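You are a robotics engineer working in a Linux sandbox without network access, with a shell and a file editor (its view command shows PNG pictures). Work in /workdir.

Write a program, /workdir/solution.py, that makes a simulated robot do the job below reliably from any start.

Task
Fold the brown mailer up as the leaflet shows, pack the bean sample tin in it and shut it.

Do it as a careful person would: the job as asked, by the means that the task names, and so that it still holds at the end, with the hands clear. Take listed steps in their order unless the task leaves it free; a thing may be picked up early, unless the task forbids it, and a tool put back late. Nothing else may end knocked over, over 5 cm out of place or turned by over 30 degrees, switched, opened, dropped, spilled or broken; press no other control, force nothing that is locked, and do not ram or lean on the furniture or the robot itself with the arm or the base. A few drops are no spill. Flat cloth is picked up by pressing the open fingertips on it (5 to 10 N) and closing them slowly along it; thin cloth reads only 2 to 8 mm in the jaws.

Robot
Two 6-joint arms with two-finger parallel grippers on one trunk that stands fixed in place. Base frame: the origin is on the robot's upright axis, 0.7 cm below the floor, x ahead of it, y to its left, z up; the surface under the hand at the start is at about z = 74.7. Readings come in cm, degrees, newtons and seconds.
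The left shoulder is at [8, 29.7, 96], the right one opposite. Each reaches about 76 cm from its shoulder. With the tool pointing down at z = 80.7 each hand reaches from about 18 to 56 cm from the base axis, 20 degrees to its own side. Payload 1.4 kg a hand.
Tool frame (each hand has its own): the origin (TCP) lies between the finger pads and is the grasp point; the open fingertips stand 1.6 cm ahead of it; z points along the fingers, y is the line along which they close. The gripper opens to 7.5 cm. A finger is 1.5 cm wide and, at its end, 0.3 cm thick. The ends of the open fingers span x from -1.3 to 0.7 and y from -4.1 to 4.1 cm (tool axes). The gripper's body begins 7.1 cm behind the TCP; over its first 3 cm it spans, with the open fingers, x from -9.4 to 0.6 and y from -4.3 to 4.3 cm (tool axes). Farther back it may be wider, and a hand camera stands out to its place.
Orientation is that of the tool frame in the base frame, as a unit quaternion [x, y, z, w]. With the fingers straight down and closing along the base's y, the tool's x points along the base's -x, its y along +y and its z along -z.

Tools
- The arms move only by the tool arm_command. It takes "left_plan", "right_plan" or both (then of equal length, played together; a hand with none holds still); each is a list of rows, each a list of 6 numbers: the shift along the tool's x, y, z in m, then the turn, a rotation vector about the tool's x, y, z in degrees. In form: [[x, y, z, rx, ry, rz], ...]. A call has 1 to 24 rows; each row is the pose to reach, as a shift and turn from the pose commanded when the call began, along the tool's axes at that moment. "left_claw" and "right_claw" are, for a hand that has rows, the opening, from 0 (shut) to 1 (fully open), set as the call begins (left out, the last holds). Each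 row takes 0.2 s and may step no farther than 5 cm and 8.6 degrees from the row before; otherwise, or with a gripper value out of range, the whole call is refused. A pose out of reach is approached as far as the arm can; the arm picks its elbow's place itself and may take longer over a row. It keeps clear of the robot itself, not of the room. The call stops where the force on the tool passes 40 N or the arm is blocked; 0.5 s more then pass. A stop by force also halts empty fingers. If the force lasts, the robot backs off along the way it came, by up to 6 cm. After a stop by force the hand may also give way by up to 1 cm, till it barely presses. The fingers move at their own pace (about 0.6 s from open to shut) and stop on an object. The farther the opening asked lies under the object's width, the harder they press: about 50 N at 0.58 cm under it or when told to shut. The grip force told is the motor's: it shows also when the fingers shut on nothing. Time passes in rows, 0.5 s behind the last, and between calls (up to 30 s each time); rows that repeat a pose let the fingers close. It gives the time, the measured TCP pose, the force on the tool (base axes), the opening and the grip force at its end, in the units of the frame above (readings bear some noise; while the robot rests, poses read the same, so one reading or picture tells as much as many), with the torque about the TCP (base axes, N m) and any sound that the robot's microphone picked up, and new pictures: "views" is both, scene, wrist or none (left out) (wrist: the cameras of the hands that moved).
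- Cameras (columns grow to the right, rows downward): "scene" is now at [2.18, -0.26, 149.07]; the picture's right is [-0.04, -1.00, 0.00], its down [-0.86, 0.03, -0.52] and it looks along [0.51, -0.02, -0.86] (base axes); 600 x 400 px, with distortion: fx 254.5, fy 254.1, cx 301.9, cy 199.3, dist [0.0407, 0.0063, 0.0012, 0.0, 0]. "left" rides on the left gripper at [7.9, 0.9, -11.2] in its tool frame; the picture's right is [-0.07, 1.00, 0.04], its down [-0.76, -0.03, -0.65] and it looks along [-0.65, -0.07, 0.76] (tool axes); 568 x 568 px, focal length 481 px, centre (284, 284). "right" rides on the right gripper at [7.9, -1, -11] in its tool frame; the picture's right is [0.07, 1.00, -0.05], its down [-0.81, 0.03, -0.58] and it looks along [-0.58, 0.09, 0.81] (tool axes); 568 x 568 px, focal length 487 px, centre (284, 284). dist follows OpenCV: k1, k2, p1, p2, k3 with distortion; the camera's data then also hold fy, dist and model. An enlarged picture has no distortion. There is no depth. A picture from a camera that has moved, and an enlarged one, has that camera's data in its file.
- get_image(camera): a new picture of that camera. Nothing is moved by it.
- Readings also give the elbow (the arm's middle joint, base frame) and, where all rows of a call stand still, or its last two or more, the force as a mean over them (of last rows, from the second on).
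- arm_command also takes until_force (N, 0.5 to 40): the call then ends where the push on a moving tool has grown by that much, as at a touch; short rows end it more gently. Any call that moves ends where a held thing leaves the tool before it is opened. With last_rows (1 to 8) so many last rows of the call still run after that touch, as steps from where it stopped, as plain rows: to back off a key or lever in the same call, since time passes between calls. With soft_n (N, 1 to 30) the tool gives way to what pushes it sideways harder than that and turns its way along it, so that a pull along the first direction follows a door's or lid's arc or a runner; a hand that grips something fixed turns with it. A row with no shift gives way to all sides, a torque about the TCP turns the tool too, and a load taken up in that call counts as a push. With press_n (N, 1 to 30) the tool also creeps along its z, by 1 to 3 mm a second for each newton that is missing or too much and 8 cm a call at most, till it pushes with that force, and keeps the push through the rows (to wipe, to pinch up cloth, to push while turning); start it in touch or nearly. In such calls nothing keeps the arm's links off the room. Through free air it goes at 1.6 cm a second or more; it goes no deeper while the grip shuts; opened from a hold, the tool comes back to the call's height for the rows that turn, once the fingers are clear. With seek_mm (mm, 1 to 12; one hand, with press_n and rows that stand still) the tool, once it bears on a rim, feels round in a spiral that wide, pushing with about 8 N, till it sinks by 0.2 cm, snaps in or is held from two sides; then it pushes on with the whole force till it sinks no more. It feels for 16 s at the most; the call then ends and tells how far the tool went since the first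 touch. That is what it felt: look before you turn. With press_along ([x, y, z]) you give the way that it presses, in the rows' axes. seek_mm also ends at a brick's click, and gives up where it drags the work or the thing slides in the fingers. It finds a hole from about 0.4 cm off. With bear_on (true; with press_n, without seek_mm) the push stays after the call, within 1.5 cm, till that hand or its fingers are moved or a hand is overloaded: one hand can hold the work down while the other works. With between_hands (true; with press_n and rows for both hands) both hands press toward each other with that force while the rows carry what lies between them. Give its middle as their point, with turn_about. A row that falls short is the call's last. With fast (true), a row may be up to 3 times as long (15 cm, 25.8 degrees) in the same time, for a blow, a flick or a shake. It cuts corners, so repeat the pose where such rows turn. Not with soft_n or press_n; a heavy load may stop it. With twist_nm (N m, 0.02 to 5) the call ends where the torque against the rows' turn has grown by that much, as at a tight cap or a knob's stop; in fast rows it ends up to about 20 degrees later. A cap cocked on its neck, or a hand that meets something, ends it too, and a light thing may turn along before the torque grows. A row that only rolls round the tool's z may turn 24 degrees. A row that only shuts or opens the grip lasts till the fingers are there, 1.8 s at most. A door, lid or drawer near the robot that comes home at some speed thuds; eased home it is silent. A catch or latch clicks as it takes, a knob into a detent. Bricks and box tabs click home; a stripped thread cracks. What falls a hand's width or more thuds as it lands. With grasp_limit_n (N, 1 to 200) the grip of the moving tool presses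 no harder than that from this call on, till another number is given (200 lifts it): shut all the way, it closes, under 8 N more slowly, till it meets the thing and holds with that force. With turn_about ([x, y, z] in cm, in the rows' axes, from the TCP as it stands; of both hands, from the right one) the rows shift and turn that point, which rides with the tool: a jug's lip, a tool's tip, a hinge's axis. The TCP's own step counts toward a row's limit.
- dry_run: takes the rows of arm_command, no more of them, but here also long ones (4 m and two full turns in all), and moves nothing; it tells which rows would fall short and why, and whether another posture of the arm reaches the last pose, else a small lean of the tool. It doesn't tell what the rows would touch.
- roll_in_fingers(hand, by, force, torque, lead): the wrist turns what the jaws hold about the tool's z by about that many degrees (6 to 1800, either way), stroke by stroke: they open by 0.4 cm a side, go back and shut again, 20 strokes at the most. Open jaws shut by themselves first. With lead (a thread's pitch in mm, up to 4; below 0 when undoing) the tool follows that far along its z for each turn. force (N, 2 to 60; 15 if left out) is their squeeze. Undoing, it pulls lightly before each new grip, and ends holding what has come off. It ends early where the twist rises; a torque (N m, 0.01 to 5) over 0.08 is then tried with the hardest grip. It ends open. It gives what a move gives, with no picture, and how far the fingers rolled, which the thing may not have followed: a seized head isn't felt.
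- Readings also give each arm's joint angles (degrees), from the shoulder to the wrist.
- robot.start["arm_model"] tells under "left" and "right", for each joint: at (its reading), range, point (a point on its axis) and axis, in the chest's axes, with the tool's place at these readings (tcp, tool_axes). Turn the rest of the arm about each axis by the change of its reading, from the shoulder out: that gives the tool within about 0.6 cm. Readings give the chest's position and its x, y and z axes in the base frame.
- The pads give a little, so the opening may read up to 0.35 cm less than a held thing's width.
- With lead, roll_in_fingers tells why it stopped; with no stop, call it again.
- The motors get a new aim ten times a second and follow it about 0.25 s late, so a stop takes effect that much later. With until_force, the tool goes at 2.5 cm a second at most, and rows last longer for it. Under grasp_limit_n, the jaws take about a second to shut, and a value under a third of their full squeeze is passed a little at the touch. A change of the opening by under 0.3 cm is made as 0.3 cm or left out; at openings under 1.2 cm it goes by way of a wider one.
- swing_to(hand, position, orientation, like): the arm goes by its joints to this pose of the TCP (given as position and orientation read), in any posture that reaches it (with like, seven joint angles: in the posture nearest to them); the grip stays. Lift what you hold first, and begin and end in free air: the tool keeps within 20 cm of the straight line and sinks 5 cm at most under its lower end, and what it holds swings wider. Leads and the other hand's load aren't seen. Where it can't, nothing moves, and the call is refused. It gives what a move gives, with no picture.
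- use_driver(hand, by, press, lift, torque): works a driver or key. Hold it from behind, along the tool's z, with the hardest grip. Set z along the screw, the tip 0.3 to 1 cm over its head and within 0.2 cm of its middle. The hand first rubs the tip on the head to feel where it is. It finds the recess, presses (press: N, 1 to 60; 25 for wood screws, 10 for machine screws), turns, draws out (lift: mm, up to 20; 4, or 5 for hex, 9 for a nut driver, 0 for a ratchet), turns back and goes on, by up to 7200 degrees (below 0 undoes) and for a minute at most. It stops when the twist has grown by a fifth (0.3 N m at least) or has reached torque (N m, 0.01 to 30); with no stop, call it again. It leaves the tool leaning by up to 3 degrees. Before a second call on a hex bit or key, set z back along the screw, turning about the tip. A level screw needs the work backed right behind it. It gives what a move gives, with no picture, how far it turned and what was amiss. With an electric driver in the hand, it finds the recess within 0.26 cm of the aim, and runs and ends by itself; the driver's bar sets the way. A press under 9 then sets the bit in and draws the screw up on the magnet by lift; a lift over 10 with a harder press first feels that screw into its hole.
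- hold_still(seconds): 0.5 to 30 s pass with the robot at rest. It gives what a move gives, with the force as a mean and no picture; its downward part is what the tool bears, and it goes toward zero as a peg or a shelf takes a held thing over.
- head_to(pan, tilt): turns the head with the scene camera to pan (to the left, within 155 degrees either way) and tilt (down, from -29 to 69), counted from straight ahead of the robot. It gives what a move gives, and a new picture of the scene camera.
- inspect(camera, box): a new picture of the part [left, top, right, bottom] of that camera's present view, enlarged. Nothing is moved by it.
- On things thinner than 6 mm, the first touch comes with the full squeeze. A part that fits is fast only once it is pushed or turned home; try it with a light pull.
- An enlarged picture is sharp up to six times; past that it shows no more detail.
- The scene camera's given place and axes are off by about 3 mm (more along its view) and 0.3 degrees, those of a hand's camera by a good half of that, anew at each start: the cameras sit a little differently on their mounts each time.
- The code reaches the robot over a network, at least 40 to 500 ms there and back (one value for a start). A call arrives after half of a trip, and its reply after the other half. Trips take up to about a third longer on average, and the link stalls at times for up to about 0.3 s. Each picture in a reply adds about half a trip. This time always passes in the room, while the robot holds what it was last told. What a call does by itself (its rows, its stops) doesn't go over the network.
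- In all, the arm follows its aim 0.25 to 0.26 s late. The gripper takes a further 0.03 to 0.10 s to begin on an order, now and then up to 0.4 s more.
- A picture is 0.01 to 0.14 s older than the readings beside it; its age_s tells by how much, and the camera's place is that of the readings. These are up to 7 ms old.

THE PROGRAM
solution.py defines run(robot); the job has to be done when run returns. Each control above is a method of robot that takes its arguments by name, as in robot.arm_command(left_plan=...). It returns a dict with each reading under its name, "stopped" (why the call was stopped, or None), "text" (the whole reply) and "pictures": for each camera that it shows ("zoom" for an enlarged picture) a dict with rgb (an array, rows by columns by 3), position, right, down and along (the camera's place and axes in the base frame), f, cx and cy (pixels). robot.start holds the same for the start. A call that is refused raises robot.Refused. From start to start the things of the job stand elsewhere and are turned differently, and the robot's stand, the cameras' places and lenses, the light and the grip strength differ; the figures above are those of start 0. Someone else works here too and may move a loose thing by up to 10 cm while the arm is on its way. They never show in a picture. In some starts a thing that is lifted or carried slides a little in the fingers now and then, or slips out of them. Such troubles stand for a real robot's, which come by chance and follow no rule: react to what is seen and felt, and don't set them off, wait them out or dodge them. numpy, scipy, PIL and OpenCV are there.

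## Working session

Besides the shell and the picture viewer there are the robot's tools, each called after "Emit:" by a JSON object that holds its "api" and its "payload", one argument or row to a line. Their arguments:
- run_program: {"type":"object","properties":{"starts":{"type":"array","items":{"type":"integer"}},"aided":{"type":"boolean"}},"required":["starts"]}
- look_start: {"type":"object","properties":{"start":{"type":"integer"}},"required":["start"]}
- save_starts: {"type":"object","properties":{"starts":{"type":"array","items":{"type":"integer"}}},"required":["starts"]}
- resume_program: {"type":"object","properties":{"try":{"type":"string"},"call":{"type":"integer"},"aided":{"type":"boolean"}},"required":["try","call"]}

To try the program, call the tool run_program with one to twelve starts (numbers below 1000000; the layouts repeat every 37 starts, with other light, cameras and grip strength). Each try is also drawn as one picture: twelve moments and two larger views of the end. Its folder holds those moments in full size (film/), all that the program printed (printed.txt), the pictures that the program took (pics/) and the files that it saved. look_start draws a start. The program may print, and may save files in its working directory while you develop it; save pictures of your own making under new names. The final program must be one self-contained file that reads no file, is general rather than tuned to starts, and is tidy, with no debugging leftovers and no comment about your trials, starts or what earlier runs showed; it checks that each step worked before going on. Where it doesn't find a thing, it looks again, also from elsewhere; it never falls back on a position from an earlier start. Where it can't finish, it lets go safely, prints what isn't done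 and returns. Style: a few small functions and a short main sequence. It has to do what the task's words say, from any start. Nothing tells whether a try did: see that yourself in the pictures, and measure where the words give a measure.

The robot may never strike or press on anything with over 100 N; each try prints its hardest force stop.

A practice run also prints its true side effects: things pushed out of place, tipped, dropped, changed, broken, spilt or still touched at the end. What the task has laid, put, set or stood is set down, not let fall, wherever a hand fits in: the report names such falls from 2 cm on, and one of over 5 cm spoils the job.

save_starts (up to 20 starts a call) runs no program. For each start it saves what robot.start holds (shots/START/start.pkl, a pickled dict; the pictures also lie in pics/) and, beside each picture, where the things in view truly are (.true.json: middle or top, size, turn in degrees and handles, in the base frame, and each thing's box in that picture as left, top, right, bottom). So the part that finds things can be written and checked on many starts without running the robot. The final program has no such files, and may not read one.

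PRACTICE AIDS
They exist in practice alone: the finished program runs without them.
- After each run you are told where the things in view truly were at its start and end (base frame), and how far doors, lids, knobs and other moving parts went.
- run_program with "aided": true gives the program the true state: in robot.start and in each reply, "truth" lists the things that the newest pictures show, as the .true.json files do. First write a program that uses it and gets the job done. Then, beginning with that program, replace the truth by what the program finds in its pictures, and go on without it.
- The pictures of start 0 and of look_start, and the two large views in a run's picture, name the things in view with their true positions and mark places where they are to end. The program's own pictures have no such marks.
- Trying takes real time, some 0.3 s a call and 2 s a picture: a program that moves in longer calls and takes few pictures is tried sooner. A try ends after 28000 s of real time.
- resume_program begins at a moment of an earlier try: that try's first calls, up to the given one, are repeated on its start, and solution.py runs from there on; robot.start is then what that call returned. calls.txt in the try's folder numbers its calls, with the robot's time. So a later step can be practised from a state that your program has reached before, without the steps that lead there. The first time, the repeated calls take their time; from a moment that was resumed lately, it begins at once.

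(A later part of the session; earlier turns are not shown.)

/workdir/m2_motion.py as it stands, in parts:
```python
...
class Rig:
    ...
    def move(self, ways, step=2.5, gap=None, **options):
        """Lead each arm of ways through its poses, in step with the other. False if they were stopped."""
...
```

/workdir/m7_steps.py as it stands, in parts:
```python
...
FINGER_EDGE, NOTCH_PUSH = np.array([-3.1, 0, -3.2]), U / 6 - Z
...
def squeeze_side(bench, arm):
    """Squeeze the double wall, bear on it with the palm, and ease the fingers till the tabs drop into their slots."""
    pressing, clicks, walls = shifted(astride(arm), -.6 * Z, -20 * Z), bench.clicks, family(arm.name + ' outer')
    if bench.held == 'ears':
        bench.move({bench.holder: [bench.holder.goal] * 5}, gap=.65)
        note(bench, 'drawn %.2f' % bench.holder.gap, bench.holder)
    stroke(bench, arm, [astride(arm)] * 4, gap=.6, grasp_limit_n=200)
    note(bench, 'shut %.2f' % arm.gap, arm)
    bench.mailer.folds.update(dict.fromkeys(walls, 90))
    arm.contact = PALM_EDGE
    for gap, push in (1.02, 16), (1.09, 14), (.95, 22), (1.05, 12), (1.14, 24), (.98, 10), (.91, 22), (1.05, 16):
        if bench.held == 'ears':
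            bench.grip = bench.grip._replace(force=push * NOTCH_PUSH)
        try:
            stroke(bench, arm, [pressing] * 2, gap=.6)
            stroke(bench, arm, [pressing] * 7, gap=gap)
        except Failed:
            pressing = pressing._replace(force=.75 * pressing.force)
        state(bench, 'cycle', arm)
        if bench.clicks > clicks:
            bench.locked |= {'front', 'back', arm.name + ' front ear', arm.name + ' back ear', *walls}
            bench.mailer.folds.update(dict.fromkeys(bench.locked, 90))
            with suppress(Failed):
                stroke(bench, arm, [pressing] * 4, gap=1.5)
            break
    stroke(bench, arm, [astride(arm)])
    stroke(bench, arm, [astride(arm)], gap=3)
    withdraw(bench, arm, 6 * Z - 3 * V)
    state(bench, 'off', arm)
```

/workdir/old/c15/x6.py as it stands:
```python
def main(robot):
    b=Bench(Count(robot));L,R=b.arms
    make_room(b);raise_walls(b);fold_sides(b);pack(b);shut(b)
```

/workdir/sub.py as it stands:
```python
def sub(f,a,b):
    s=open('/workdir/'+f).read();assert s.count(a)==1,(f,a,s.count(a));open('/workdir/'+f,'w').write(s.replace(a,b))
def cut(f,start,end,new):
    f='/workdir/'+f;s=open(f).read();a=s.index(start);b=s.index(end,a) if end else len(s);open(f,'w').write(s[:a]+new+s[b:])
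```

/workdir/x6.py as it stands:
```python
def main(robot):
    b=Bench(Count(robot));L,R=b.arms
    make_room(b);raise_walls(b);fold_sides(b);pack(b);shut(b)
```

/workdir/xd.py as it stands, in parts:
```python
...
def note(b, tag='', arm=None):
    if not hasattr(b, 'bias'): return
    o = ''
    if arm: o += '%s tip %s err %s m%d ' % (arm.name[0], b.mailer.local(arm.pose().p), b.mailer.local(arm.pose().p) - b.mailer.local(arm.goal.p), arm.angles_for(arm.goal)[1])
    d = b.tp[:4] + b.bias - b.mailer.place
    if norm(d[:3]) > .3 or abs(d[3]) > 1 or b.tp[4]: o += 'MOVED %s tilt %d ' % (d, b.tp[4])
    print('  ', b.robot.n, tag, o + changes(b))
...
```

```bash
cd /workdir && ls runs | tail -5 && cut -c1-220 runs/109_start18/full.txt | head -50; cat ft
```

```text
107_start4
107_start6
107_start8
108_start18
109_start18
from 107_start18/c418 0.16483018743459843
## 418 fold the lid 0s
## 418 hold the ears 0s
   423 notch l tip [-4.9  5.   6.9] err [ 0.7 -0.6  1. ] m21 front=92 back=60 LbackE=102 
   424 notch l tip [-5.1  3.3  6. ] err [ 0.5 -0.9  0. ] m21 back=75 LbackE=96 
   425 notch l tip [-5.5  1.4  5.2] err [ 0.1 -1.3 -0.5] m20 back=92 LbackE=92 
   426 notch l tip [-5.5  1.5  5.1] err [ 0.1  0.1 -0. ] m20 
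   427 notch l tip [-5.5 -0.3  4.4] err [-0.1 -0.1 -0.1] m19 back=90 
   428 notch l tip [-5.4 -0.3  4.2] err [-0.1 -0.1 -0.2] m19 
   429 notch l tip [-5.5 -0.1  4.5] err [-0.1  0.1  0. ] m19 
   430 notch l tip [-5.5 -0.5  4. ] err [-0.2 -0.3 -0.4] m19 
   433 alone l tip [-5.2 -0.5  4.2] err [ 0.1 -0.3 -0.2] m19 back=89 
  LOOK 0 moved [-0.   0.   0.1] LfrontE=95  | vision 861 [ 0.  -0.  -0.3] RbackE 98/89 LbackE 100/94 LfrontE 90/95
  plan lid [0.2 0.1 0.1 0. ] [(30, 60, -120), (30, 60, -120), (30, 60, -120), (30, 60, -120)]
   441 ~ x[-0.   0.  -0.2] r tip [ 1.   6.7 18.3] err [ 0.  -0.   0.3] m59 
   442 ~ x[-0.2 -0.2 -0.5] r tip [ 1.2  9.1 18.1] err [0.2 0.3 0.3] m63 lid=-11 LbackE=95 
   443 ~ x[-0.1  0.  -0.2] r tip [ 0.9 10.6 16.9] err [-0.1 -0.2 -0.3] m67 lid=-20 LbackE=95 
   444 ~ x[-0.2  0.1  0.1] r tip [ 1.1 10.7 16.9] err [ 0.1 -0.1 -0.3] m67 lid=-20 LbackE=95 
   444 top r tip [ 1.1 10.7 16.9] err [ 0.1 -0.1 -0.3] m67 lid=-20 LbackE=95 
  LOOK 1 moved [-0.1  0.   0.4] lid=-7  | vision 913 [ 0.1 -0.  -0.4] RbackE 98/89 LfrontE 90/97
## 448 roll 143s
   452 ~ x[-0.   0.2  0. ] r tip [19.  -2.2  4.2] err [ 0.  -0.2 -0. ] m41 Router=46 
   453 ~ x[ 0.1  0.  -0.2] r tip [17.8 -1.8  5.6] err [-0.1  0.2  0.3] m42 Router=54 
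   454 ~ x[ 0.3  0.3 -0.3] r tip [16.5 -2.3  6.2] err [-0.2 -0.3  0. ] m43 Router=63 
   455 ~ x[ 0.4  0.3 -0.4] r tip [15.2 -2.   6.9] err [-0.1 -0.   0.1] m43 Router=72 
   456 ~ x[ 0.4  0.3 -0.4] r tip [13.8 -2.   7.3] err [-0.  -0.   0.1] m43 Router=81 
   457 ~ x[ 0.6  0.5 -0.5] r tip [12.2 -2.1  7.5] err [-0.2 -0.1  0.1] m43 Router=90 
   458 ~ x[ 0.7  0.3 -0.7] r tip [12.2 -1.9  7.7] err [-0.2  0.1  0.3] m43 Router=90 Rtop=4 
   458 up r tip [12.2 -1.9  7.7] err [-0.2  0.1  0.3] m43 Router=90 Rtop=4 
   459 push r tip [11.4 -2.3  7.5] err [-0.3 -0.3  0.1] m43 Rtop=13 Rinner=9 
   460 push r tip [10.7 -2.2  7.2] err [-0.5 -0.2 -0. ] m43 Rtop=27 
   461 push r tip [10.  -2.2  6.5] err [-0.4 -0.2 -0.2] m44 Rtop=52 
   462 push r tip [ 9.9 -2.2  5.9] err [-0.2 -0.2 -0.3] m47 Rtop=68 Rinner=15 
   463 ~ x[0.5 0.  0. ] r tip [10.5 -2.2  5.7] err [-0.5 -0.2 -0.3] m49 Router=86 Rtop=82 
   464 ~ x[0.8 0.  0. ] r tip [11.7 -2.3  5.7] err [-0.4 -0.3 -0. ] m49 Router=80 Rtop=86 Rinner=11 
   465 ~ x[1.8 0.  0. ] r tip [11.7 -2.3  5.8] err [-1.1 -0.3  0.2] m48 Router=79 Rtop=86 Rinner=11 
   466 ~ x[2.4 0.  0. ] r tip [12.6 -2.2  5.7] err [-0.7 -0.2  0.4] m48 Router=71 Rtop=92 Rinner=8 
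   467 ~ x[2.8 0.  0. ] r tip [13.2 -2.3  5.4] err [-0.5 -0.3  0.3] m48 Router=65 Rtop=100 Rinner=6 
   467 out r tip [13.2 -2.3  5.4] err [-0.5 -0.3  0.3] m48 Router=65 Rtop=100 Rinner=6 
   468 creased r tip [16.8 -2.1  6.5] err [-0.1 -0.1 -0. ] m47 Router=51 Rtop=54 Rinner=2 
   470 ~ x[-0.  0.  0.] r tip [16.4 -1.3  6.5] err [ 0.  -0.3 -0.3] m45 
   471 ~ x[0.3 0.  0. ] r tip [12.9 -1.5  6.5] err [-0.3 -0.5 -0.1] m44 Router=70 
   472 ~ x[0.9 0.  0. ] r tip [10.1 -1.2  6.8] err [-0.7 -0.2  0.5] m45 Router=81 Rtop=61 
   473 push r tip [ 9.  -1.1  6.6] err [-0.  -0.1  0.4] m47 Router=90 Rtop=60 
   474 push r tip [ 8.4 -1.1  6.1] err [-0.1 -0.1 -0. ] m53 Rtop=69 Rinner=10 
   475 push r tip [ 8.3 -1.   5.8] err [ 0. -0.  0.] m61 Rtop=73 Rinner=20 
   476 push r tip [ 8.5 -0.8  3.4] err [-0.7 -0.3 -0.1] m69 back=88 Rinner=55 LfrontE=98 
   477 around r tip [8.9 1.4 1.7] err [-0.9 -1.1 -0.1] m51 front=91 Rinner=74 
  >> the left forearm leant on something, up to 5 N
   478 drawn 0.68 l tip [-5.  -0.5  4.3] err [0.3 0.  0.1] m19 back=90 Rtop=78 Rinner=69 
#!/bin/sh
# ft run start [from-pattern] [to-pattern]; T=1 shows traces, VI=1 vision
sed -n "/${3:-bias\|^from}/,/${4:-^END}/p" /workdir/runs/$1_start$2/full.txt | grep -v '^EXC\|^END' | if [ -n "$T" ]; then cat; else grep -v '~ x'; fi | if [ -n "$VI" ]; then cat; else sed 's/| vision.*//'; fi | sed 's/out of reach, approached as far as the arm can//; s/  */ /g; s/\[ /[/g; s/\. / /g; s/\.\]/]/g; s/ \]/]/g; s/-0 /0 /g; s/ tilt 0//; s/fold the //; s/\([^0-9]\)0\./\1./g' | cut -c1-${W:-170}
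```

```bash
cd /workdir && cat > e.py <<'E'
from sub import *
sub('m7_steps.py','''    if bench.held == 'ears':
        bench.move({bench.holder: [bench.holder.goal] * 5}, gap=.65)
        note(bench, 'drawn %.2f' % bench.holder.gap, bench.holder)
''','')
sub('m7_steps.py','''            bench.grip = bench.grip._replace(force=push * NOTCH_PUSH)
''','''            bench.grip = bench.grip._replace(force=push * NOTCH_PUSH)
            if push > 20 and bench.holder.gap > 1:
                bench.move({bench.holder: [bench.holder.goal] * 5}, gap=.75)
                note(bench, 'drawn %.2f' % bench.holder.gap, bench.holder)
''')
E
python e.py && ./mk x6.py && mkdir -p old/c16 && cp m[1-9]_*.py xd.py old/c16/ && python -c "import solution"
```

```text
(no output)
```

Emit:
{"api": "run_program", "payload": {
  "starts": [1,2,12,18,3,9,11,13,14,15,5,7],
  "aided": true
}}

```text
start 1: the program ran to its end; ended at 728 s after 299 calls; force stops 0; side effects: none; picture: runs/110_start1/film.png
truly, at the start (base frame, cm): brown mailer middle [41.1, 19.9, 73.4], turned -22.0 degrees; bean sample tin middle [69.8, 0.4, 75.0], turned -65.0 degrees; brown mailer inside top [41.3, 20.3, 73.6], turned -22.0 degrees; brown mailer left outer wall middle [28.2, 25.2, 73.4], turned to 0.0 degrees (shut 90.0, open 0.0); brown mailer left wall top middle [25.0, 26.5, 73.4], turned to 0.0 degrees (shut 90.0, open 0.0); brown mailer left front ear middle [25.0, 16.1, 73.4], turned to -0.0 degrees (shut 90.0, open 0.0); brown mailer left back ear middle [32.3, 34.0, 73.4], turned to 0.0 degrees (shut 90.0, open 0.0); brown mailer left inner wall middle [21.8, 27.8, 73.4], turned to 0.0 degrees (shut 90.0, open 0.0); brown mailer front wall middle [37.4, 10.8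, 73.4], turned to 0.0 degrees (shut 90.0, open 0.0); brown mailer back wall middle [44.9, 29.0, 73.4], turned to -0.0 degrees (shut 90.0, open 0.0); brown mailer left lid wing middle [37.4, 42.6, 73.4], turned to 0.0 degrees (shut 90.0, open 0.0); brown mailer right front ear middle [49.9, 5.8, 73.4], turned to -0.0 degrees (shut 90.0, open 0.0); brown mailer lid middle [48.5, 37.9, 73.4], turned to -0.0 degrees (shut 90.0, open 0.0); brown mailer right outer wall middle [54.1, 14.6, 73.4], turned to 0.0 degrees (shut 90.0, open 0.0); brown mailer right back ear middle [57.3, 23.7, 73.4], turned to 0.0 degrees (shut 90.0, open 0.0); brown mailer right wall top middle [57.3, 13.2, 73.4], turned to 0.0 degrees (shut 90.0, open 0.0)
truly, at the end (base frame, cm): brown mailer middle [42.0, 7.5, 73.4], turned -88.0 degrees; bean sample tin middle [59.7, -16.5, 75.0], turned -62.0 degrees; brown mailer inside top [42.4, 7.6, 73.6], turned -88.0 degrees
truly, parts that move: brown mailer left outer wall turns from 90 (shut) to 0 (open) degrees: 0 at the start, 0 to 1.3 on the way, 0.3 at the end; brown mailer left wall top turns from 90 (shut) to 0 (open) degrees: 0 at the start, 0 to 0.3 on the way, 0.3 at the end; brown mailer left front ear turns from 90 (shut) to 0 (open) degrees: -0 at the start, -0 to 68.8 on the way, 38.2 at the end; brown mailer left back ear turns from 90 (shut) to 0 (open) degrees: 0 at the start, 0 to 0.1 on the way, 0.1 at the end; brown mailer left inner wall turns from 90 (shut) to 0 (open) degrees: 0 at the start, 0 to 0 on the way, -0 at the end; brown mailer front wall turns from 90 (shut) to 0 (open) degrees: 0 at the start, 0 to 76.8 on the way, 40.5 at the end; brown mailer back wall turns from 90 (shut) to 0 (open) degrees: -0 at the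 start, -0 to 79.8 on the way, 29.4 at the end; brown mailer left lid wing turns from 90 (shut) to 0 (open) degrees: 0 at the start, 0 to 0.3 on the way, 0.3 at the end
EXC Failed('could not raise the front and back wall') [('main', 2093), ('raise_walls', 1899), ('ensure', 1844)]
END 700s

start 2: the program ran to its end; ended at 709 s after 280 calls; force stops 0; side effects: none; picture: runs/110_start2/film.png
truly, at the start (base frame, cm): brown mailer middle [27.5, 22.9, 74.2], turned -75.0 degrees; bean sample tin middle [63.4, 22.1, 75.8], turned 79.0 degrees; brown mailer inside top [27.9, 23.0, 74.4], turned -75.0 degrees; brown mailer right inner wall middle [33.0, 2.7, 74.2], turned to 0.0 degrees (shut 90.0, open 0.0); brown mailer right wall top middle [32.1, 6.0, 74.2], turned to 0.0 degrees (shut 90.0, open 0.0); brown mailer right front ear middle [21.7, 7.4, 74.2], turned to -0.0 degrees (shut 90.0, open 0.0); brown mailer right outer wall middle [31.2, 9.4, 74.2], turned to 0.0 degrees (shut 90.0, open 0.0); brown mailer left outer wall middle [23.9, 36.4, 74.2], turned to 0.0 degrees (shut 90.0, open 0.0); brown mailer left back ear middle [33.3, 38.5, 74.2], turned to 0.0 degrees (shut 90.0, open 0.0); brown mailer left wall top middle [22.9, 39.8, 74.2], turned to 0.0 degrees (shut 90.0, open 0.0); brown mailer left inner wall middle [22.0, 43.1, 74.2], turned to 0.0 degrees (shut 90.0, open 0.0); brown mailer right back ear middle [40.4, 12.4, 74.2], turned to 0.0 degrees (shut 90.0, open 0.0); brown mailer front wall middle [18.1, 20.3, 74.2], turned to 0.0 degrees (shut 90.0, open 0.0); brown mailer left lid wing middle [43.3, 39.7, 74.2], turned to 0.0 degrees (shut 90.0, open 0.0); brown mailer back wall middle [37.0, 25.5, 74.2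], turned to -0.0 degrees (shut 90.0, open 0.0); brown mailer lid middle [46.3, 28.0, 74.2], turned to -0.0 degrees (shut 90.0, open 0.0)
truly, at the end (base frame, cm): brown mailer middle [41.3, 9.3, 74.3], turned -90.0 degrees; bean sample tin middle [64.3, -12.0, 75.8], turned 24.0 degrees; brown mailer inside top [41.7, 9.3, 74.4], turned -90.0 degrees; leaflet middle [43.8, 64.9, 87.4], turned -28.0 degrees
truly, parts that move: brown mailer right inner wall turns from 90 (shut) to 0 (open) degrees: 0 at the start, 0 to 0 on the way, -0 at the end; brown mailer right wall top turns from 90 (shut) to 0 (open) degrees: 0 at the start, 0 to 0 on the way, -0 at the end; brown mailer right front ear turns from 90 (shut) to 0 (open) degrees: -0 at the start, -0 to -0 on the way, 0 at the end; brown mailer right outer wall turns from 90 (shut) to 0 (open) degrees: 0 at the start, 0 to 0.1 on the way, 0 at the end; brown mailer left outer wall turns from 90 (shut) to 0 (open) degrees: 0 at the start, 0 to 2 on the way, 0.3 at the end; brown mailer left back ear turns from 90 (shut) to 0 (open) degrees: 0 at the start, 0 to 1.4 on the way, 1.2 at the end; brown mailer left wall top turns from 90 (shut) to 0 (open) degrees: 0 at the start, 0 to 0.2 on the way, 0.1 at the end; brown mailer left inner wall turns from 90 (shut) to 0 (open) degrees: 0 at the start, 0 to 0 on the way, -0 at the end
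EXC Failed('could not raise the front and back wall') [('main', 2093), ('raise_walls', 1899), ('ensure', 1844)]
END 666s

start 12: the program ran to its end; ended at 1777 s after 741 calls; force stops 0; side effects: none; picture: runs/110_start12/film.png
truly, at the start (base frame, cm): brown mailer middle [44.6, 0.9, 73.5], turned -33.0 degrees; bean sample tin middle [73.0, -34.0, 75.0], turned -172.0 degrees; brown mailer inside top [44.9, 1.3, 73.6], turned -33.0 degrees; brown mailer left wall top middle [30.1, 10.6, 73.5], turned to 0.0 degrees (shut 90.0, open 0.0); brown mailer left outer wall middle [33.0, 8.7, 73.5], turned to 0.0 degrees (shut 90.0, open 0.0); brown mailer left inner wall middle [27.2, 12.5, 73.5], turned to 0.0 degrees (shut 90.0, open 0.0); brown mailer left back ear middle [38.7, 16.4, 73.5], turned to 0.0 degrees (shut 90.0, open 0.0); brown mailer left front ear middle [28.1, 0.3, 73.5], turned to -0.0 degrees (shut 90.0, open 0.0); brown mailer back wall middle [50.1, 9.1, 73.5], turned to -0.0 degrees (shut 90.0, open 0.0); brown mailer left lid wing middle [45.4, 23.9, 73.5], turned to 0.0 degrees (shut 90.0, open 0.0); brown mailer front wall middle [39.2, -7.2, 73.5], turned to 0.0 degrees (shut 90.0, open 0.0); brown mailer lid middle [55.4, 17.2, 73.5], turned to -0.0 degrees (shut 90.0, open 0.0); brown mailer right front ear middle [50.6, -14.6, 73.5], turned to -0.0 degrees (shut 90.0, open 0.0); brown mailer right outer wall middle [56.3, -6.8, 73.5], turned to 0.0 degrees (shut 90.0, open 0.0); brown mailer right back ear middle [61.2, 1.6, 73.5], turned to 0.0 degrees (shut 90.0, open 0.0); brown mailer tuck flap middle [60.5, 24.9, 73.5], turned to -0.0 degrees (shut 90.0, open 0.0)
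truly, at the end (base frame, cm): brown mailer middle [40.8, 2.0, 73.5], turned -90.0 degrees
truly, parts that move: brown mailer left wall top turns from 90 (shut) to 0 (open) degrees: 0 at the start, -0.3 to 108.2 on the way, 94.9 at the end; brown mailer left outer wall turns from 90 (shut) to 0 (open) degrees: 0 at the start, 0 to 90.5 on the way, 89.6 at the end; brown mailer left inner wall turns from 90 (shut) to 0 (open) degrees: 0 at the start, 0 to 110.2 on the way, 85.4 at the end; brown mailer left back ear turns from 90 (shut) to 0 (open) degrees: 0 at the start, -5.7 to 171.4 on the way, 89.6 at the end; brown mailer left front ear turns from 90 (shut) to 0 (open) degrees: -0 at the start, -0 to 167.7 on the way, 89.6 at the end; brown mailer back wall turns from 90 (shut) to 0 (open) degrees: -0 at the start, -0 to 139 on the way, 90.6 at the end; brown mailer left lid wing turns from 90 (shut) to 0 (open) degrees: 0 at the start, -1.8 to 162 on the way, 89.4 at the end; brown mailer front wall turns from 90 (shut) to 0 (open) degrees: 0 at the start, 0 to 92 on the way, 89.3 at the end
END 2402s

start 18: the program ran to its end; ended at 1882 s after 716 calls; force stops 0; side effects: none; picture: runs/110_start18/film.png
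truly, at the start (base frame, cm): brown mailer middle [36.6, 10.4, 73.9], turned -54.0 degrees; bean sample tin middle [54.8, -18.5, 75.4], turned -71.0 degrees; brown mailer inside top [36.9, 10.6, 74.0], turned -54.0 degrees; brown mailer left outer wall middle [28.3, 21.6, 73.9], turned to 0.0 degrees (shut 90.0, open 0.0); brown mailer left back ear middle [36.4, 27.0, 73.9], turned to 0.0 degrees (shut 90.0, open 0.0); brown mailer left wall top middle [26.2, 24.5, 73.9], turned to 0.0 degrees (shut 90.0, open 0.0); brown mailer left inner wall middle [24.2, 27.2, 73.9], turned to 0.0 degrees (shut 90.0, open 0.0); brown mailer back wall middle [44.5, 16.2, 73.9], turned to -0.0 degrees (shut 90.0, open 0.0); brown mailer left front ear middle [20.8, 15.5, 73.9], turned to -0.0 degrees (shut 90.0, open 0.0); brown mailer left lid wing middle [45.2, 31.7, 73.9], turned to 0.0 degrees (shut 90.0, open 0.0); brown mailer front wall middle [28.8, 4.6, 73.9], turned to 0.0 degrees (shut 90.0, open 0.0); brown mailer lid middle [52.3, 21.9, 73.9], turned to -0.0 degrees (shut 90.0, open 0.0); brown mailer right back ear middle [52.4, 5.3, 73.9], turned to 0.0 degrees (shut 90.0, open 0.0); brown mailer right outer wall middle [44.9, -0.9, 73.9], turned to 0.0 degrees (shut 90.0, open 0.0); brown mailer tuck flap middle [59.7, 27.4, 73.9], turned to -0.0 degrees (shut 90.0, open 0.0); brown mailer right lid wing middle [59.6, 12.3, 73.9], turned to 0.0 degrees (shut 90.0, open 0.0)
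truly, at the end (base frame, cm): brown mailer middle [42.7, 3.6, 73.9], turned -87.0 degrees
truly, parts that move: brown mailer left outer wall turns from 90 (shut) to 0 (open) degrees: 0 at the start, 0 to 90.5 on the way, 89.6 at the end; brown mailer left back ear turns from 90 (shut) to 0 (open) degrees: 0 at the start, -5.4 to 171.5 on the way, 89.6 at the end; brown mailer left wall top turns from 90 (shut) to 0 (open) degrees: 0 at the start, -0.3 to 99.5 on the way, 94.8 at the end; brown mailer left inner wall turns from 90 (shut) to 0 (open) degrees: 0 at the start, 0 to 108.2 on the way, 85.3 at the end; brown mailer back wall turns from 90 (shut) to 0 (open) degrees: -0 at the start, -0 to 138.6 on the way, 90.7 at the end; brown mailer left front ear turns from 90 (shut) to 0 (open) degrees: -0 at the start, -0 to 167.5 on the way, 89.6 at the end; brown mailer left lid wing turns from 90 (shut) to 0 (open) degrees: 0 at the start, -0.4 to 164.6 on the way, 92 at the end; brown mailer front wall turns from 90 (shut) to 0 (open) degrees: 0 at the start, 0 to 92 on the way, 89.4 at the end
END 2536s

start 3: the program ran to its end; ended at 1781 s after 659 calls; force stops 0; side effects: none; picture: runs/110_start3/film.png
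truly, at the start (base frame, cm): brown mailer middle [37.5, -1.5, 75.0], turned -86.0 degrees; bean sample tin middle [57.6, -26.7, 76.5], turned -24.0 degrees; brown mailer inside top [37.9, -1.5, 75.1], turned -86.0 degrees; brown mailer right inner wall middle [38.9, -22.4, 75.0], turned to 0.0 degrees (shut 90.0, open 0.0); brown mailer right wall top middle [38.6, -18.9, 75.0], turned to 0.0 degrees (shut 90.0, open 0.0); brown mailer right outer wall middle [38.4, -15.5, 75.0], turned to 0.0 degrees (shut 90.0, open 0.0); brown mailer right front ear middle [28.7, -15.6, 75.0], turned to -0.0 degrees (shut 90.0, open 0.0); brown mailer left front ear middle [26.9, 11.3, 75.0], turned to -0.0 degrees (shut 90.0, open 0.0); brown mailer front wall middle [27.7, -2.2, 75.0], turned to 0.0 degrees (shut 90.0, open 0.0); brown mailer right back ear middle [48.0, -14.3, 75.0], turned to 0.0 degrees (shut 90.0, open 0.0); brown mailer left outer wall middle [36.5, 12.5, 75.0], turned to 0.0 degrees (shut 90.0, open 0.0); brown mailer left wall top middle [36.3, 15.9, 75.0], turned to 0.0 degrees (shut 90.0, open 0.0); brown mailer left inner wall middle [36.1, 19.4, 75.0], turned to 0.0 degrees (shut 90.0, open 0.0); brown mailer left back ear middle [46.2, 12.6, 75.0], turned to 0.0 degrees (shut 90.0, open 0.0); brown mailer back wall middle [47.3, -0.8, 75.0], turned to -0.0 degrees (shut 90.0, open 0.0); brown mailer right lid wing middle [57.8, -12.2, 75.0], turned to 0.0 degrees (shut 90.0, open 0.0)
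truly, at the end (base frame, cm): brown mailer middle [41.6, 0.9, 75.0], turned -88.0 degrees; bean sample tin middle [41.0, 1.5, 76.8], turned 92.0 degrees; brown mailer inside top [42.0, 0.9, 75.1], turned -88.0 degrees
truly, parts that move: brown mailer right inner wall turns from 90 (shut) to 0 (open) degrees: 0 at the start, 0 to 109.9 on the way, 89.2 at the end; brown mailer right wall top turns from 90 (shut) to 0 (open) degrees: 0 at the start, 0 to 101 on the way, 90.2 at the end; brown mailer right outer wall turns from 90 (shut) to 0 (open) degrees: 0 at the start, 0 to 90.4 on the way, 89.6 at the end; brown mailer right front ear turns from 90 (shut) to 0 (open) degrees: -0 at the start, -0 to 163.4 on the way, 89.6 at the end; brown mailer left front ear turns from 90 (shut) to 0 (open) degrees: -0 at the start, -0 to 167.7 on the way, 89.6 at the end; brown mailer front wall turns from 90 (shut) to 0 (open) degrees: 0 at the start, 0 to 92 on the way, 89.4 at the end; brown mailer right back ear turns from 90 (shut) to 0 (open) degrees: 0 at the start, -1.2 to 159.7 on the way, 89.6 at the end; brown mailer left outer wall turns from 90 (shut) to 0 (open) degrees: 0 at the start, 0 to 90.5 on the way, 89.6 at the end
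END 2409s

start 9: the program ran to its end; ended at 890 s after 314 calls; force stops 0; side effects: none; picture: runs/110_start9/film.png
truly, at the start (base frame, cm): brown mailer middle [30.9, 15.1, 73.2], turned -64.0 degrees; bean sample tin middle [65.7, 2.9, 74.8], turned 35.0 degrees; brown mailer inside top [31.3, 15.3, 73.4], turned -64.0 degrees; brown mailer left outer wall middle [24.8, 27.7, 73.2], turned to 0.0 degrees (shut 90.0, open 0.0); brown mailer left back ear middle [33.7, 31.5, 73.2], turned to 0.0 degrees (shut 90.0, open 0.0); brown mailer left wall top middle [23.2, 30.8, 73.2], turned to 0.0 degrees (shut 90.0, open 0.0); brown mailer left inner wall middle [21.7, 33.9, 73.2], turned to 0.0 degrees (shut 90.0, open 0.0); brown mailer back wall middle [39.7, 19.4, 73.2], turned to -0.0 degrees (shut 90.0, open 0.0); brown mailer left lid wing middle [43.2, 34.5, 73.2], turned to 0.0 degrees (shut 90.0, open 0.0); brown mailer front wall middle [22.1, 10.8, 73.2], turned to 0.0 degrees (shut 90.0, open 0.0); brown mailer lid middle [48.4, 23.6, 73.2], turned to -0.0 degrees (shut 90.0, open 0.0); brown mailer right back ear middle [45.5, 7.2, 73.2], turned to 0.0 degrees (shut 90.0, open 0.0); brown mailer right outer wall middle [37.0, 2.5, 73.2], turned to 0.0 degrees (shut 90.0, open 0.0); brown mailer tuck flap middle [56.7, 27.7, 73.2], turned to -0.0 degrees (shut 90.0, open 0.0); brown mailer right lid wing middle [53.8, 12.9, 73.2], turned to 0.0 degrees (shut 90.0, open 0.0); brown mailer right front ear middle [28.1, -1.2, 73.2], turned to -0.0 degrees (shut 90.0, open 0.0)
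truly, at the end (base frame, cm): brown mailer middle [41.3, 1.5, 73.2], turned -88.0 degrees; bean sample tin middle [56.5, -22.3, 74.8], turned 35.0 degrees; brown mailer inside top [41.7, 1.5, 73.4], turned -88.0 degrees
truly, parts that move: brown mailer left outer wall turns from 90 (shut) to 0 (open) degrees: 0 at the start, 0 to 2.1 on the way, 0.3 at the end; brown mailer left back ear turns from 90 (shut) to 0 (open) degrees: 0 at the start, 0 to 0.6 on the way, 0.6 at the end; brown mailer left wall top turns from 90 (shut) to 0 (open) degrees: 0 at the start, 0 to 0 on the way, -0 at the end; brown mailer left inner wall turns from 90 (shut) to 0 (open) degrees: 0 at the start, 0 to 0 on the way, -0 at the end; brown mailer back wall turns from 90 (shut) to 0 (open) degrees: -0 at the start, -0 to 78.2 on the way, 29.8 at the end; brown mailer left lid wing turns from 90 (shut) to 0 (open) degrees: 0 at the start, 0 to 0.6 on the way, 0.6 at the end; brown mailer front wall turns from 90 (shut) to 0 (open) degrees: 0 at the start, 0 to 70.7 on the way, 37.7 at the end; brown mailer lid turns from 90 (shut) to 0 (open) degrees: -0 at the start, -0.3 to 0.5 on the way, -0.3 at the end
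EXC Failed('could not raise the front and back wall') [('main', 2093), ('raise_walls', 1899), ('ensure', 1844)]
END 830s

start 11: the program ran to its end; ended at 1877 s after 726 calls; force stops 0; side effects: none; picture: runs/110_start11/film.png
truly, at the start (base frame, cm): brown mailer middle [29.8, 6.3, 74.2], turned -39.0 degrees; bean sample tin middle [62.7, 9.0, 75.8], turned 149.0 degrees; brown mailer inside top [30.1, 6.6, 74.4], turned -39.0 degrees; brown mailer left lid wing middle [32.8, 29.1, 74.2], turned to 0.0 degrees (shut 90.0, open 0.0); brown mailer front wall middle [23.7, -1.3, 74.2], turned to 0.0 degrees (shut 90.0, open 0.0); brown mailer lid middle [42.1, 21.4, 74.2], turned to -0.0 degrees (shut 90.0, open 0.0); brown mailer right front ear middle [34.2, -9.7, 74.2], turned to -0.0 degrees (shut 90.0, open 0.0); brown mailer tuck flap middle [47.9, 28.6, 74.2], turned to -0.0 degrees (shut 90.0, open 0.0); brown mailer left back ear middle [25.5, 22.3, 74.2], turned to 0.0 degrees (shut 90.0, open 0.0); brown mailer right outer wall middle [40.7, -2.5, 74.2], turned to 0.0 degrees (shut 90.0, open 0.0); brown mailer back wall middle [36.0, 13.9, 74.2], turned to -0.0 degrees (shut 90.0, open 0.0); brown mailer right wall top middle [43.4, -4.7, 74.2], turned to 0.0 degrees (shut 90.0, open 0.0); brown mailer right inner wall middle [46.1, -6.9, 74.2], turned to 0.0 degrees (shut 90.0, open 0.0); brown mailer right lid wing middle [51.5, 13.9, 74.2], turned to 0.0 degrees (shut 90.0, open 0.0); brown mailer left outer wall middle [19.0, 15.1, 74.2], turned to 0.0 degrees (shut 90.0, open 0.0); brown mailer right back ear middle [46.4, 5.3, 74.2], turned to 0.0 degrees (shut 90.0, open 0.0)
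truly, at the end (base frame, cm): brown mailer middle [41.8, 2.1, 74.2], turned -91.0 degrees
truly, parts that move: brown mailer left lid wing turns from 90 (shut) to 0 (open) degrees: 0 at the start, 0 to 161.7 on the way, 89.9 at the end; brown mailer front wall turns from 90 (shut) to 0 (open) degrees: 0 at the start, 0 to 92 on the way, 89.3 at the end; brown mailer lid turns from 90 (shut) to 0 (open) degrees: -0 at the start, -22.3 to 91.2 on the way, 91.2 at the end; brown mailer right front ear turns from 90 (shut) to 0 (open) degrees: -0 at the start, -0 to 167.4 on the way, 89.6 at the end; brown mailer tuck flap turns from 90 (shut) to 0 (open) degrees: -0 at the start, -0 to 112.8 on the way, 88.4 at the end; brown mailer left back ear turns from 90 (shut) to 0 (open) degrees: 0 at the start, -6 to 165.3 on the way, 89.6 at the end; brown mailer right outer wall turns from 90 (shut) to 0 (open) degrees: 0 at the start, 0 to 90.4 on the way, 89.6 at the end; brown mailer back wall turns from 90 (shut) to 0 (open) degrees: -0 at the start, -0 to 139.1 on the way, 90.8 at the end
END 2528s

start 13: the program ran to its end; ended at 1881 s after 702 calls; force stops 0; side effects: none; picture: runs/110_start13/film.png
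truly, at the start (base frame, cm): brown mailer middle [37.8, 7.5, 74.4], turned -59.0 degrees; bean sample tin middle [61.8, -21.2, 75.9], turned -91.0 degrees; brown mailer inside top [38.2, 7.7, 74.5], turned -59.0 degrees; brown mailer left outer wall middle [30.6, 19.5, 74.4], turned to 0.0 degrees (shut 90.0, open 0.0); brown mailer left front ear middle [22.6, 14.1, 74.4], turned to -0.0 degrees (shut 90.0, open 0.0); brown mailer left wall top middle [28.8, 22.5, 74.4], turned to 0.0 degrees (shut 90.0, open 0.0); brown mailer front wall middle [29.4, 2.5, 74.4], turned to 0.0 degrees (shut 90.0, open 0.0); brown mailer left inner wall middle [27.0, 25.4, 74.4], turned to 0.0 degrees (shut 90.0, open 0.0); brown mailer left back ear middle [39.1, 24.0, 74.4], turned to 0.0 degrees (shut 90.0, open 0.0); brown mailer back wall middle [46.2, 12.6, 74.4], turned to -0.0 degrees (shut 90.0, open 0.0); brown mailer right outer wall middle [45.1, -4.5, 74.4], turned to 0.0 degrees (shut 90.0, open 0.0); brown mailer left lid wing middle [48.4, 28.0, 74.4], turned to 0.0 degrees (shut 90.0, open 0.0); brown mailer right front ear middle [36.5, -9.0, 74.4], turned to -0.0 degrees (shut 90.0, open 0.0); brown mailer lid middle [54.5, 17.5, 74.4], turned to -0.0 degrees (shut 90.0, open 0.0); brown mailer right back ear middle [53.1, 1.0, 74.4], turned to 0.0 degrees (shut 90.0, open 0.0); brown mailer right wall top middle [46.9, -7.5, 74.4], turned to 0.0 degrees (shut 90.0, open 0.0)
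truly, at the end (base frame, cm): brown mailer middle [42.3, 0.6, 74.4], turned -89.0 degrees; brown mailer inside top [42.7, 0.6, 74.5], turned -89.0 degrees
truly, parts that move: brown mailer left outer wall turns from 90 (shut) to 0 (open) degrees: 0 at the start, 0 to 90.5 on the way, 89.6 at the end; brown mailer left front ear turns from 90 (shut) to 0 (open) degrees: -0 at the start, -0 to 166.9 on the way, 89.6 at the end; brown mailer left wall top turns from 90 (shut) to 0 (open) degrees: 0 at the start, -0.3 to 106.4 on the way, 91 at the end; brown mailer front wall turns from 90 (shut) to 0 (open) degrees: 0 at the start, 0 to 92 on the way, 89.6 at the end; brown mailer left inner wall turns from 90 (shut) to 0 (open) degrees: 0 at the start, 0 to 106.4 on the way, 88.3 at the end; brown mailer left back ear turns from 90 (shut) to 0 (open) degrees: 0 at the start, -5.3 to 172 on the way, 89.6 at the end; brown mailer back wall turns from 90 (shut) to 0 (open) degrees: -0 at the start, -0 to 138.6 on the way, 90.7 at the end; brown mailer right outer wall turns from 90 (shut) to 0 (open) degrees: 0 at the start, 0 to 90.4 on the way, 89.6 at the end
END 2558s

start 14: the program ran to its end; ended at 786 s after 318 calls; force stops 0; side effects: none; picture: runs/110_start14/film.png
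truly, at the start (base frame, cm): brown mailer middle [33.2, 5.3, 74.8], turned -52.0 degrees; bean sample tin middle [58.8, -2.2, 76.4], turned 129.0 degrees; brown mailer inside top [33.5, 5.5, 75.0], turned -52.0 degrees; brown mailer right front ear middle [33.7, -11.3, 74.8], turned to -0.0 degrees (shut 90.0, open 0.0); brown mailer left back ear middle [32.6, 21.8, 74.8], turned to 0.0 degrees (shut 90.0, open 0.0); brown mailer left lid wing middle [41.3, 26.8, 74.8], turned to 0.0 degrees (shut 90.0, open 0.0); brown mailer left outer wall middle [24.6, 16.4, 74.8], turned to 0.0 degrees (shut 90.0, open 0.0); brown mailer right outer wall middle [41.7, -5.8, 74.8], turned to 0.0 degrees (shut 90.0, open 0.0); brown mailer front wall middle [25.4, -0.7, 74.8], turned to 0.0 degrees (shut 90.0, open 0.0); brown mailer left wall top middle [22.5, 19.1, 74.8], turned to 0.0 degrees (shut 90.0, open 0.0); brown mailer back wall middle [40.9, 11.2, 74.8], turned to -0.0 degrees (shut 90.0, open 0.0); brown mailer right wall top middle [43.8, -8.6, 74.8], turned to 0.0 degrees (shut 90.0, open 0.0); brown mailer left inner wall middle [20.4, 21.8, 74.8], turned to 0.0 degrees (shut 90.0, open 0.0); brown mailer right inner wall middle [45.9, -11.3, 74.8], turned to 0.0 degrees (shut 90.0, open 0.0); brown mailer lid middle [48.6, 17.1, 74.8], turned to -0.0 degrees (shut 90.0, open 0.0); brown mailer left front ear middle [17.3, 10.0, 74.8], turned to -0.0 degrees (shut 90.0, open 0.0)
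truly, at the end (base frame, cm): brown mailer middle [41.0, 3.1, 74.8], turned -91.0 degrees; bean sample tin middle [65.0, -17.9, 76.4], turned -175.0 degrees; brown mailer inside top [41.4, 3.1, 75.0], turned -91.0 degrees
truly, parts that move: brown mailer right front ear turns from 90 (shut) to 0 (open) degrees: -0 at the start, -0 to -0 on the way, 0 at the end; brown mailer left back ear turns from 90 (shut) to 0 (open) degrees: 0 at the start, 0 to 0.6 on the way, 0.6 at the end; brown mailer left lid wing turns from 90 (shut) to 0 (open) degrees: 0 at the start, 0 to 0.6 on the way, 0.6 at the end; brown mailer left outer wall turns from 90 (shut) to 0 (open) degrees: 0 at the start, 0 to 2 on the way, 0.3 at the end; brown mailer right outer wall turns from 90 (shut) to 0 (open) degrees: 0 at the start, 0 to 0.1 on the way, 0.1 at the end; brown mailer front wall turns from 90 (shut) to 0 (open) degrees: 0 at the start, 0 to 66.2 on the way, 37 at the end; brown mailer left wall top turns from 90 (shut) to 0 (open) degrees: 0 at the start, 0 to 0.3 on the way, 0.3 at the end; brown mailer back wall turns from 90 (shut) to 0 (open) degrees: -0 at the start, -0 to 78.3 on the way, 29 at the end
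EXC Failed('could not raise the front and back wall') [('main', 2093), ('raise_walls', 1899), ('ensure', 1844)]
END 753s

start 15: the program ran to its end; ended at 1906 s after 693 calls; force stops 0; side effects: none; picture: runs/110_start15/film.png
truly, at the start (base frame, cm): brown mailer middle [42.0, 17.8, 74.9], turned -93.0 degrees; bean sample tin middle [52.7, -18.1, 76.4], turned 7.0 degrees; brown mailer inside top [42.4, 17.8, 75.0], turned -93.0 degrees; brown mailer front wall middle [32.2, 18.4, 74.9], turned to 0.0 degrees (shut 90.0, open 0.0); brown mailer left front ear middle [33.1, 31.8, 74.9], turned to -0.0 degrees (shut 90.0, open 0.0); brown mailer left outer wall middle [42.7, 31.8, 74.9], turned to 0.0 degrees (shut 90.0, open 0.0); brown mailer left wall top middle [42.9, 35.3, 74.9], turned to 0.0 degrees (shut 90.0, open 0.0); brown mailer right front ear middle [31.6, 4.9, 74.9], turned to -0.0 degrees (shut 90.0, open 0.0); brown mailer back wall middle [51.8, 17.3, 74.9], turned to -0.0 degrees (shut 90.0, open 0.0); brown mailer right outer wall middle [41.3, 3.9, 74.9], turned to 0.0 degrees (shut 90.0, open 0.0); brown mailer left inner wall middle [43.1, 38.7, 74.9], turned to 0.0 degrees (shut 90.0, open 0.0); brown mailer left back ear middle [52.4, 30.8, 74.9], turned to 0.0 degrees (shut 90.0, open 0.0); brown mailer right wall top middle [41.1, 0.4, 74.9], turned to 0.0 degrees (shut 90.0, open 0.0); brown mailer right back ear middle [50.9, 3.9, 74.9], turned to 0.0 degrees (shut 90.0, open 0.0); brown mailer right inner wall middle [40.9, -3.0, 74.9], turned to 0.0 degrees (shut 90.0, open 0.0); brown mailer lid middle [61.4, 16.8, 74.9], turned to -0.0 degrees (shut 90.0, open 0.0)
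truly, at the end (base frame, cm): brown mailer middle [42.5, 1.3, 74.9], turned -89.0 degrees; brown mailer inside top [42.9, 1.3, 75.0], turned -89.0 degrees
truly, parts that move: brown mailer front wall turns from 90 (shut) to 0 (open) degrees: 0 at the start, 0 to 92 on the way, 89.5 at the end; brown mailer left front ear turns from 90 (shut) to 0 (open) degrees: -0 at the start, -0 to 164.9 on the way, 89.6 at the end; brown mailer left outer wall turns from 90 (shut) to 0 (open) degrees: 0 at the start, -0.1 to 90.5 on the way, 89.6 at the end; brown mailer left wall top turns from 90 (shut) to 0 (open) degrees: 0 at the start, -0.3 to 103.3 on the way, 92.6 at the end; brown mailer right front ear turns from 90 (shut) to 0 (open) degrees: -0 at the start, -0.1 to 167.7 on the way, 89.6 at the end; brown mailer back wall turns from 90 (shut) to 0 (open) degrees: -0 at the start, -0 to 138.6 on the way, 90.9 at the end; brown mailer right outer wall turns from 90 (shut) to 0 (open) degrees: 0 at the start, 0 to 90.4 on the way, 89.6 at the end; brown mailer left inner wall turns from 90 (shut) to 0 (open) degrees: 0 at the start, 0 to 109 on the way, 86.7 at the end
END 2539s

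start 5: the program ran to its end; ended at 1822 s after 703 calls; force stops 0; side effects: none; picture: runs/110_start5/film.png
truly, at the start (base frame, cm): brown mailer middle [30.5, 7.9, 73.7], turned -46.0 degrees; bean sample tin middle [61.6, -13.5, 75.2], turned -175.0 degrees; brown mailer inside top [30.7, 8.2, 73.8], turned -46.0 degrees; brown mailer left back ear middle [28.1, 24.4, 73.7], turned to 0.0 degrees (shut 90.0, open 0.0); brown mailer left outer wall middle [20.8, 18.0, 73.7], turned to 0.0 degrees (shut 90.0, open 0.0); brown mailer back wall middle [37.5, 14.7, 73.7], turned to -0.0 degrees (shut 90.0, open 0.0); brown mailer left wall top middle [18.4, 20.6, 73.7], turned to 0.0 degrees (shut 90.0, open 0.0); brown mailer left inner wall middle [16.0, 23.0, 73.7], turned to 0.0 degrees (shut 90.0, open 0.0); brown mailer left lid wing middle [36.3, 30.2, 73.7], turned to 0.0 degrees (shut 90.0, open 0.0); brown mailer lid middle [44.5, 21.4, 73.7], turned to -0.0 degrees (shut 90.0, open 0.0); brown mailer front wall middle [23.4, 1.2, 73.7], turned to 0.0 degrees (shut 90.0, open 0.0); brown mailer right back ear middle [46.8, 4.9, 73.7], turned to 0.0 degrees (shut 90.0, open 0.0); brown mailer right outer wall middle [40.1, -2.2, 73.7], turned to 0.0 degrees (shut 90.0, open 0.0); brown mailer tuck flap middle [51.2, 27.8, 73.7], turned to -0.0 degrees (shut 90.0, open 0.0); brown mailer right lid wing middle [53.0, 12.8, 73.7], turned to 0.0 degrees (shut 90.0, open 0.0); brown mailer right wall top middle [42.5, -4.7, 73.7], turned to 0.0 degrees (shut 90.0, open 0.0)
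truly, at the end (base frame, cm): brown mailer middle [42.8, 1.3, 73.7], turned -90.0 degrees
truly, parts that move: brown mailer left back ear turns from 90 (shut) to 0 (open) degrees: 0 at the start, -5.8 to 166.8 on the way, 89.8 at the end; brown mailer left outer wall turns from 90 (shut) to 0 (open) degrees: 0 at the start, 0 to 90.5 on the way, 89.6 at the end; brown mailer back wall turns from 90 (shut) to 0 (open) degrees: -0 at the start, -0 to 139.1 on the way, 90.9 at the end; brown mailer left wall top turns from 90 (shut) to 0 (open) degrees: 0 at the start, -0.3 to 107.4 on the way, 91.3 at the end; brown mailer left inner wall turns from 90 (shut) to 0 (open) degrees: 0 at the start, 0 to 110.5 on the way, 88 at the end; brown mailer left lid wing turns from 90 (shut) to 0 (open) degrees: 0 at the start, -2.9 to 162.9 on the way, 90.9 at the end; brown mailer lid turns from 90 (shut) to 0 (open) degrees: -0 at the start, -20.8 to 91.1 on the way, 91.1 at the end; brown mailer front wall turns from 90 (shut) to 0 (open) degrees: 0 at the start, 0 to 92 on the way, 89.4 at the end
END 2466s

start 7: the program ran to its end; ended at 1862 s after 732 calls; force stops 0; side effects: none; picture: runs/110_start7/film.png
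truly, at the start (base frame, cm): brown mailer middle [33.2, 15.4, 73.5], turned -83.0 degrees; bean sample tin middle [50.2, -12.4, 75.0], turned -62.0 degrees; brown mailer inside top [33.6, 15.5, 73.6], turned -83.0 degrees; brown mailer left outer wall middle [31.6, 29.3, 73.5], turned to 0.0 degrees (shut 90.0, open 0.0); brown mailer left back ear middle [41.2, 30.0, 73.5], turned to 0.0 degrees (shut 90.0, open 0.0); brown mailer left wall top middle [31.2, 32.8, 73.5], turned to 0.0 degrees (shut 90.0, open 0.0); brown mailer left inner wall middle [30.7, 36.2, 73.5], turned to 0.0 degrees (shut 90.0, open 0.0); brown mailer back wall middle [43.0, 16.6, 73.5], turned to -0.0 degrees (shut 90.0, open 0.0); brown mailer left front ear middle [22.0, 27.7, 73.5], turned to -0.0 degrees (shut 90.0, open 0.0); brown mailer left lid wing middle [51.3, 29.7, 73.5], turned to 0.0 degrees (shut 90.0, open 0.0); brown mailer front wall middle [23.5, 14.3, 73.5], turned to 0.0 degrees (shut 90.0, open 0.0); brown mailer lid middle [52.5, 17.7, 73.5], turned to -0.0 degrees (shut 90.0, open 0.0); brown mailer right back ear middle [44.4, 3.2, 73.5], turned to 0.0 degrees (shut 90.0, open 0.0); brown mailer right outer wall middle [34.9, 1.5, 73.5], turned to 0.0 degrees (shut 90.0, open 0.0); brown mailer tuck flap middle [61.7, 18.8, 73.5], turned to -0.0 degrees (shut 90.0, open 0.0); brown mailer right lid wing middle [54.1, 5.8, 73.5], turned to 0.0 degrees (shut 90.0, open 0.0)
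truly, at the end (base frame, cm): brown mailer middle [41.4, -1.5, 73.5], turned -93.0 degrees; bean sample tin middle [41.3, -0.7, 75.3], turned 86.0 degrees; brown mailer inside top [41.8, -1.5, 73.6], turned -93.0 degrees
truly, parts that move: brown mailer left outer wall turns from 90 (shut) to 0 (open) degrees: 0 at the start, -0.1 to 90.4 on the way, 89.6 at the end; brown mailer left back ear turns from 90 (shut) to 0 (open) degrees: 0 at the start, -7.8 to 171 on the way, 89.6 at the end; brown mailer left wall top turns from 90 (shut) to 0 (open) degrees: 0 at the start, -0.3 to 100.9 on the way, 91.5 at the end; brown mailer left inner wall turns from 90 (shut) to 0 (open) degrees: 0 at the start, 0 to 109.7 on the way, 87.9 at the end; brown mailer back wall turns from 90 (shut) to 0 (open) degrees: -0 at the start, -0 to 136.8 on the way, 90.9 at the end; brown mailer left front ear turns from 90 (shut) to 0 (open) degrees: -0 at the start, -0 to 164.2 on the way, 89.6 at the end; brown mailer left lid wing turns from 90 (shut) to 0 (open) degrees: 0 at the start, -11.3 to 161.7 on the way, 89.6 at the end; brown mailer front wall turns from 90 (shut) to 0 (open) degrees: 0 at the start, 0 to 92 on the way, 89.5 at the end
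END 2528s
```

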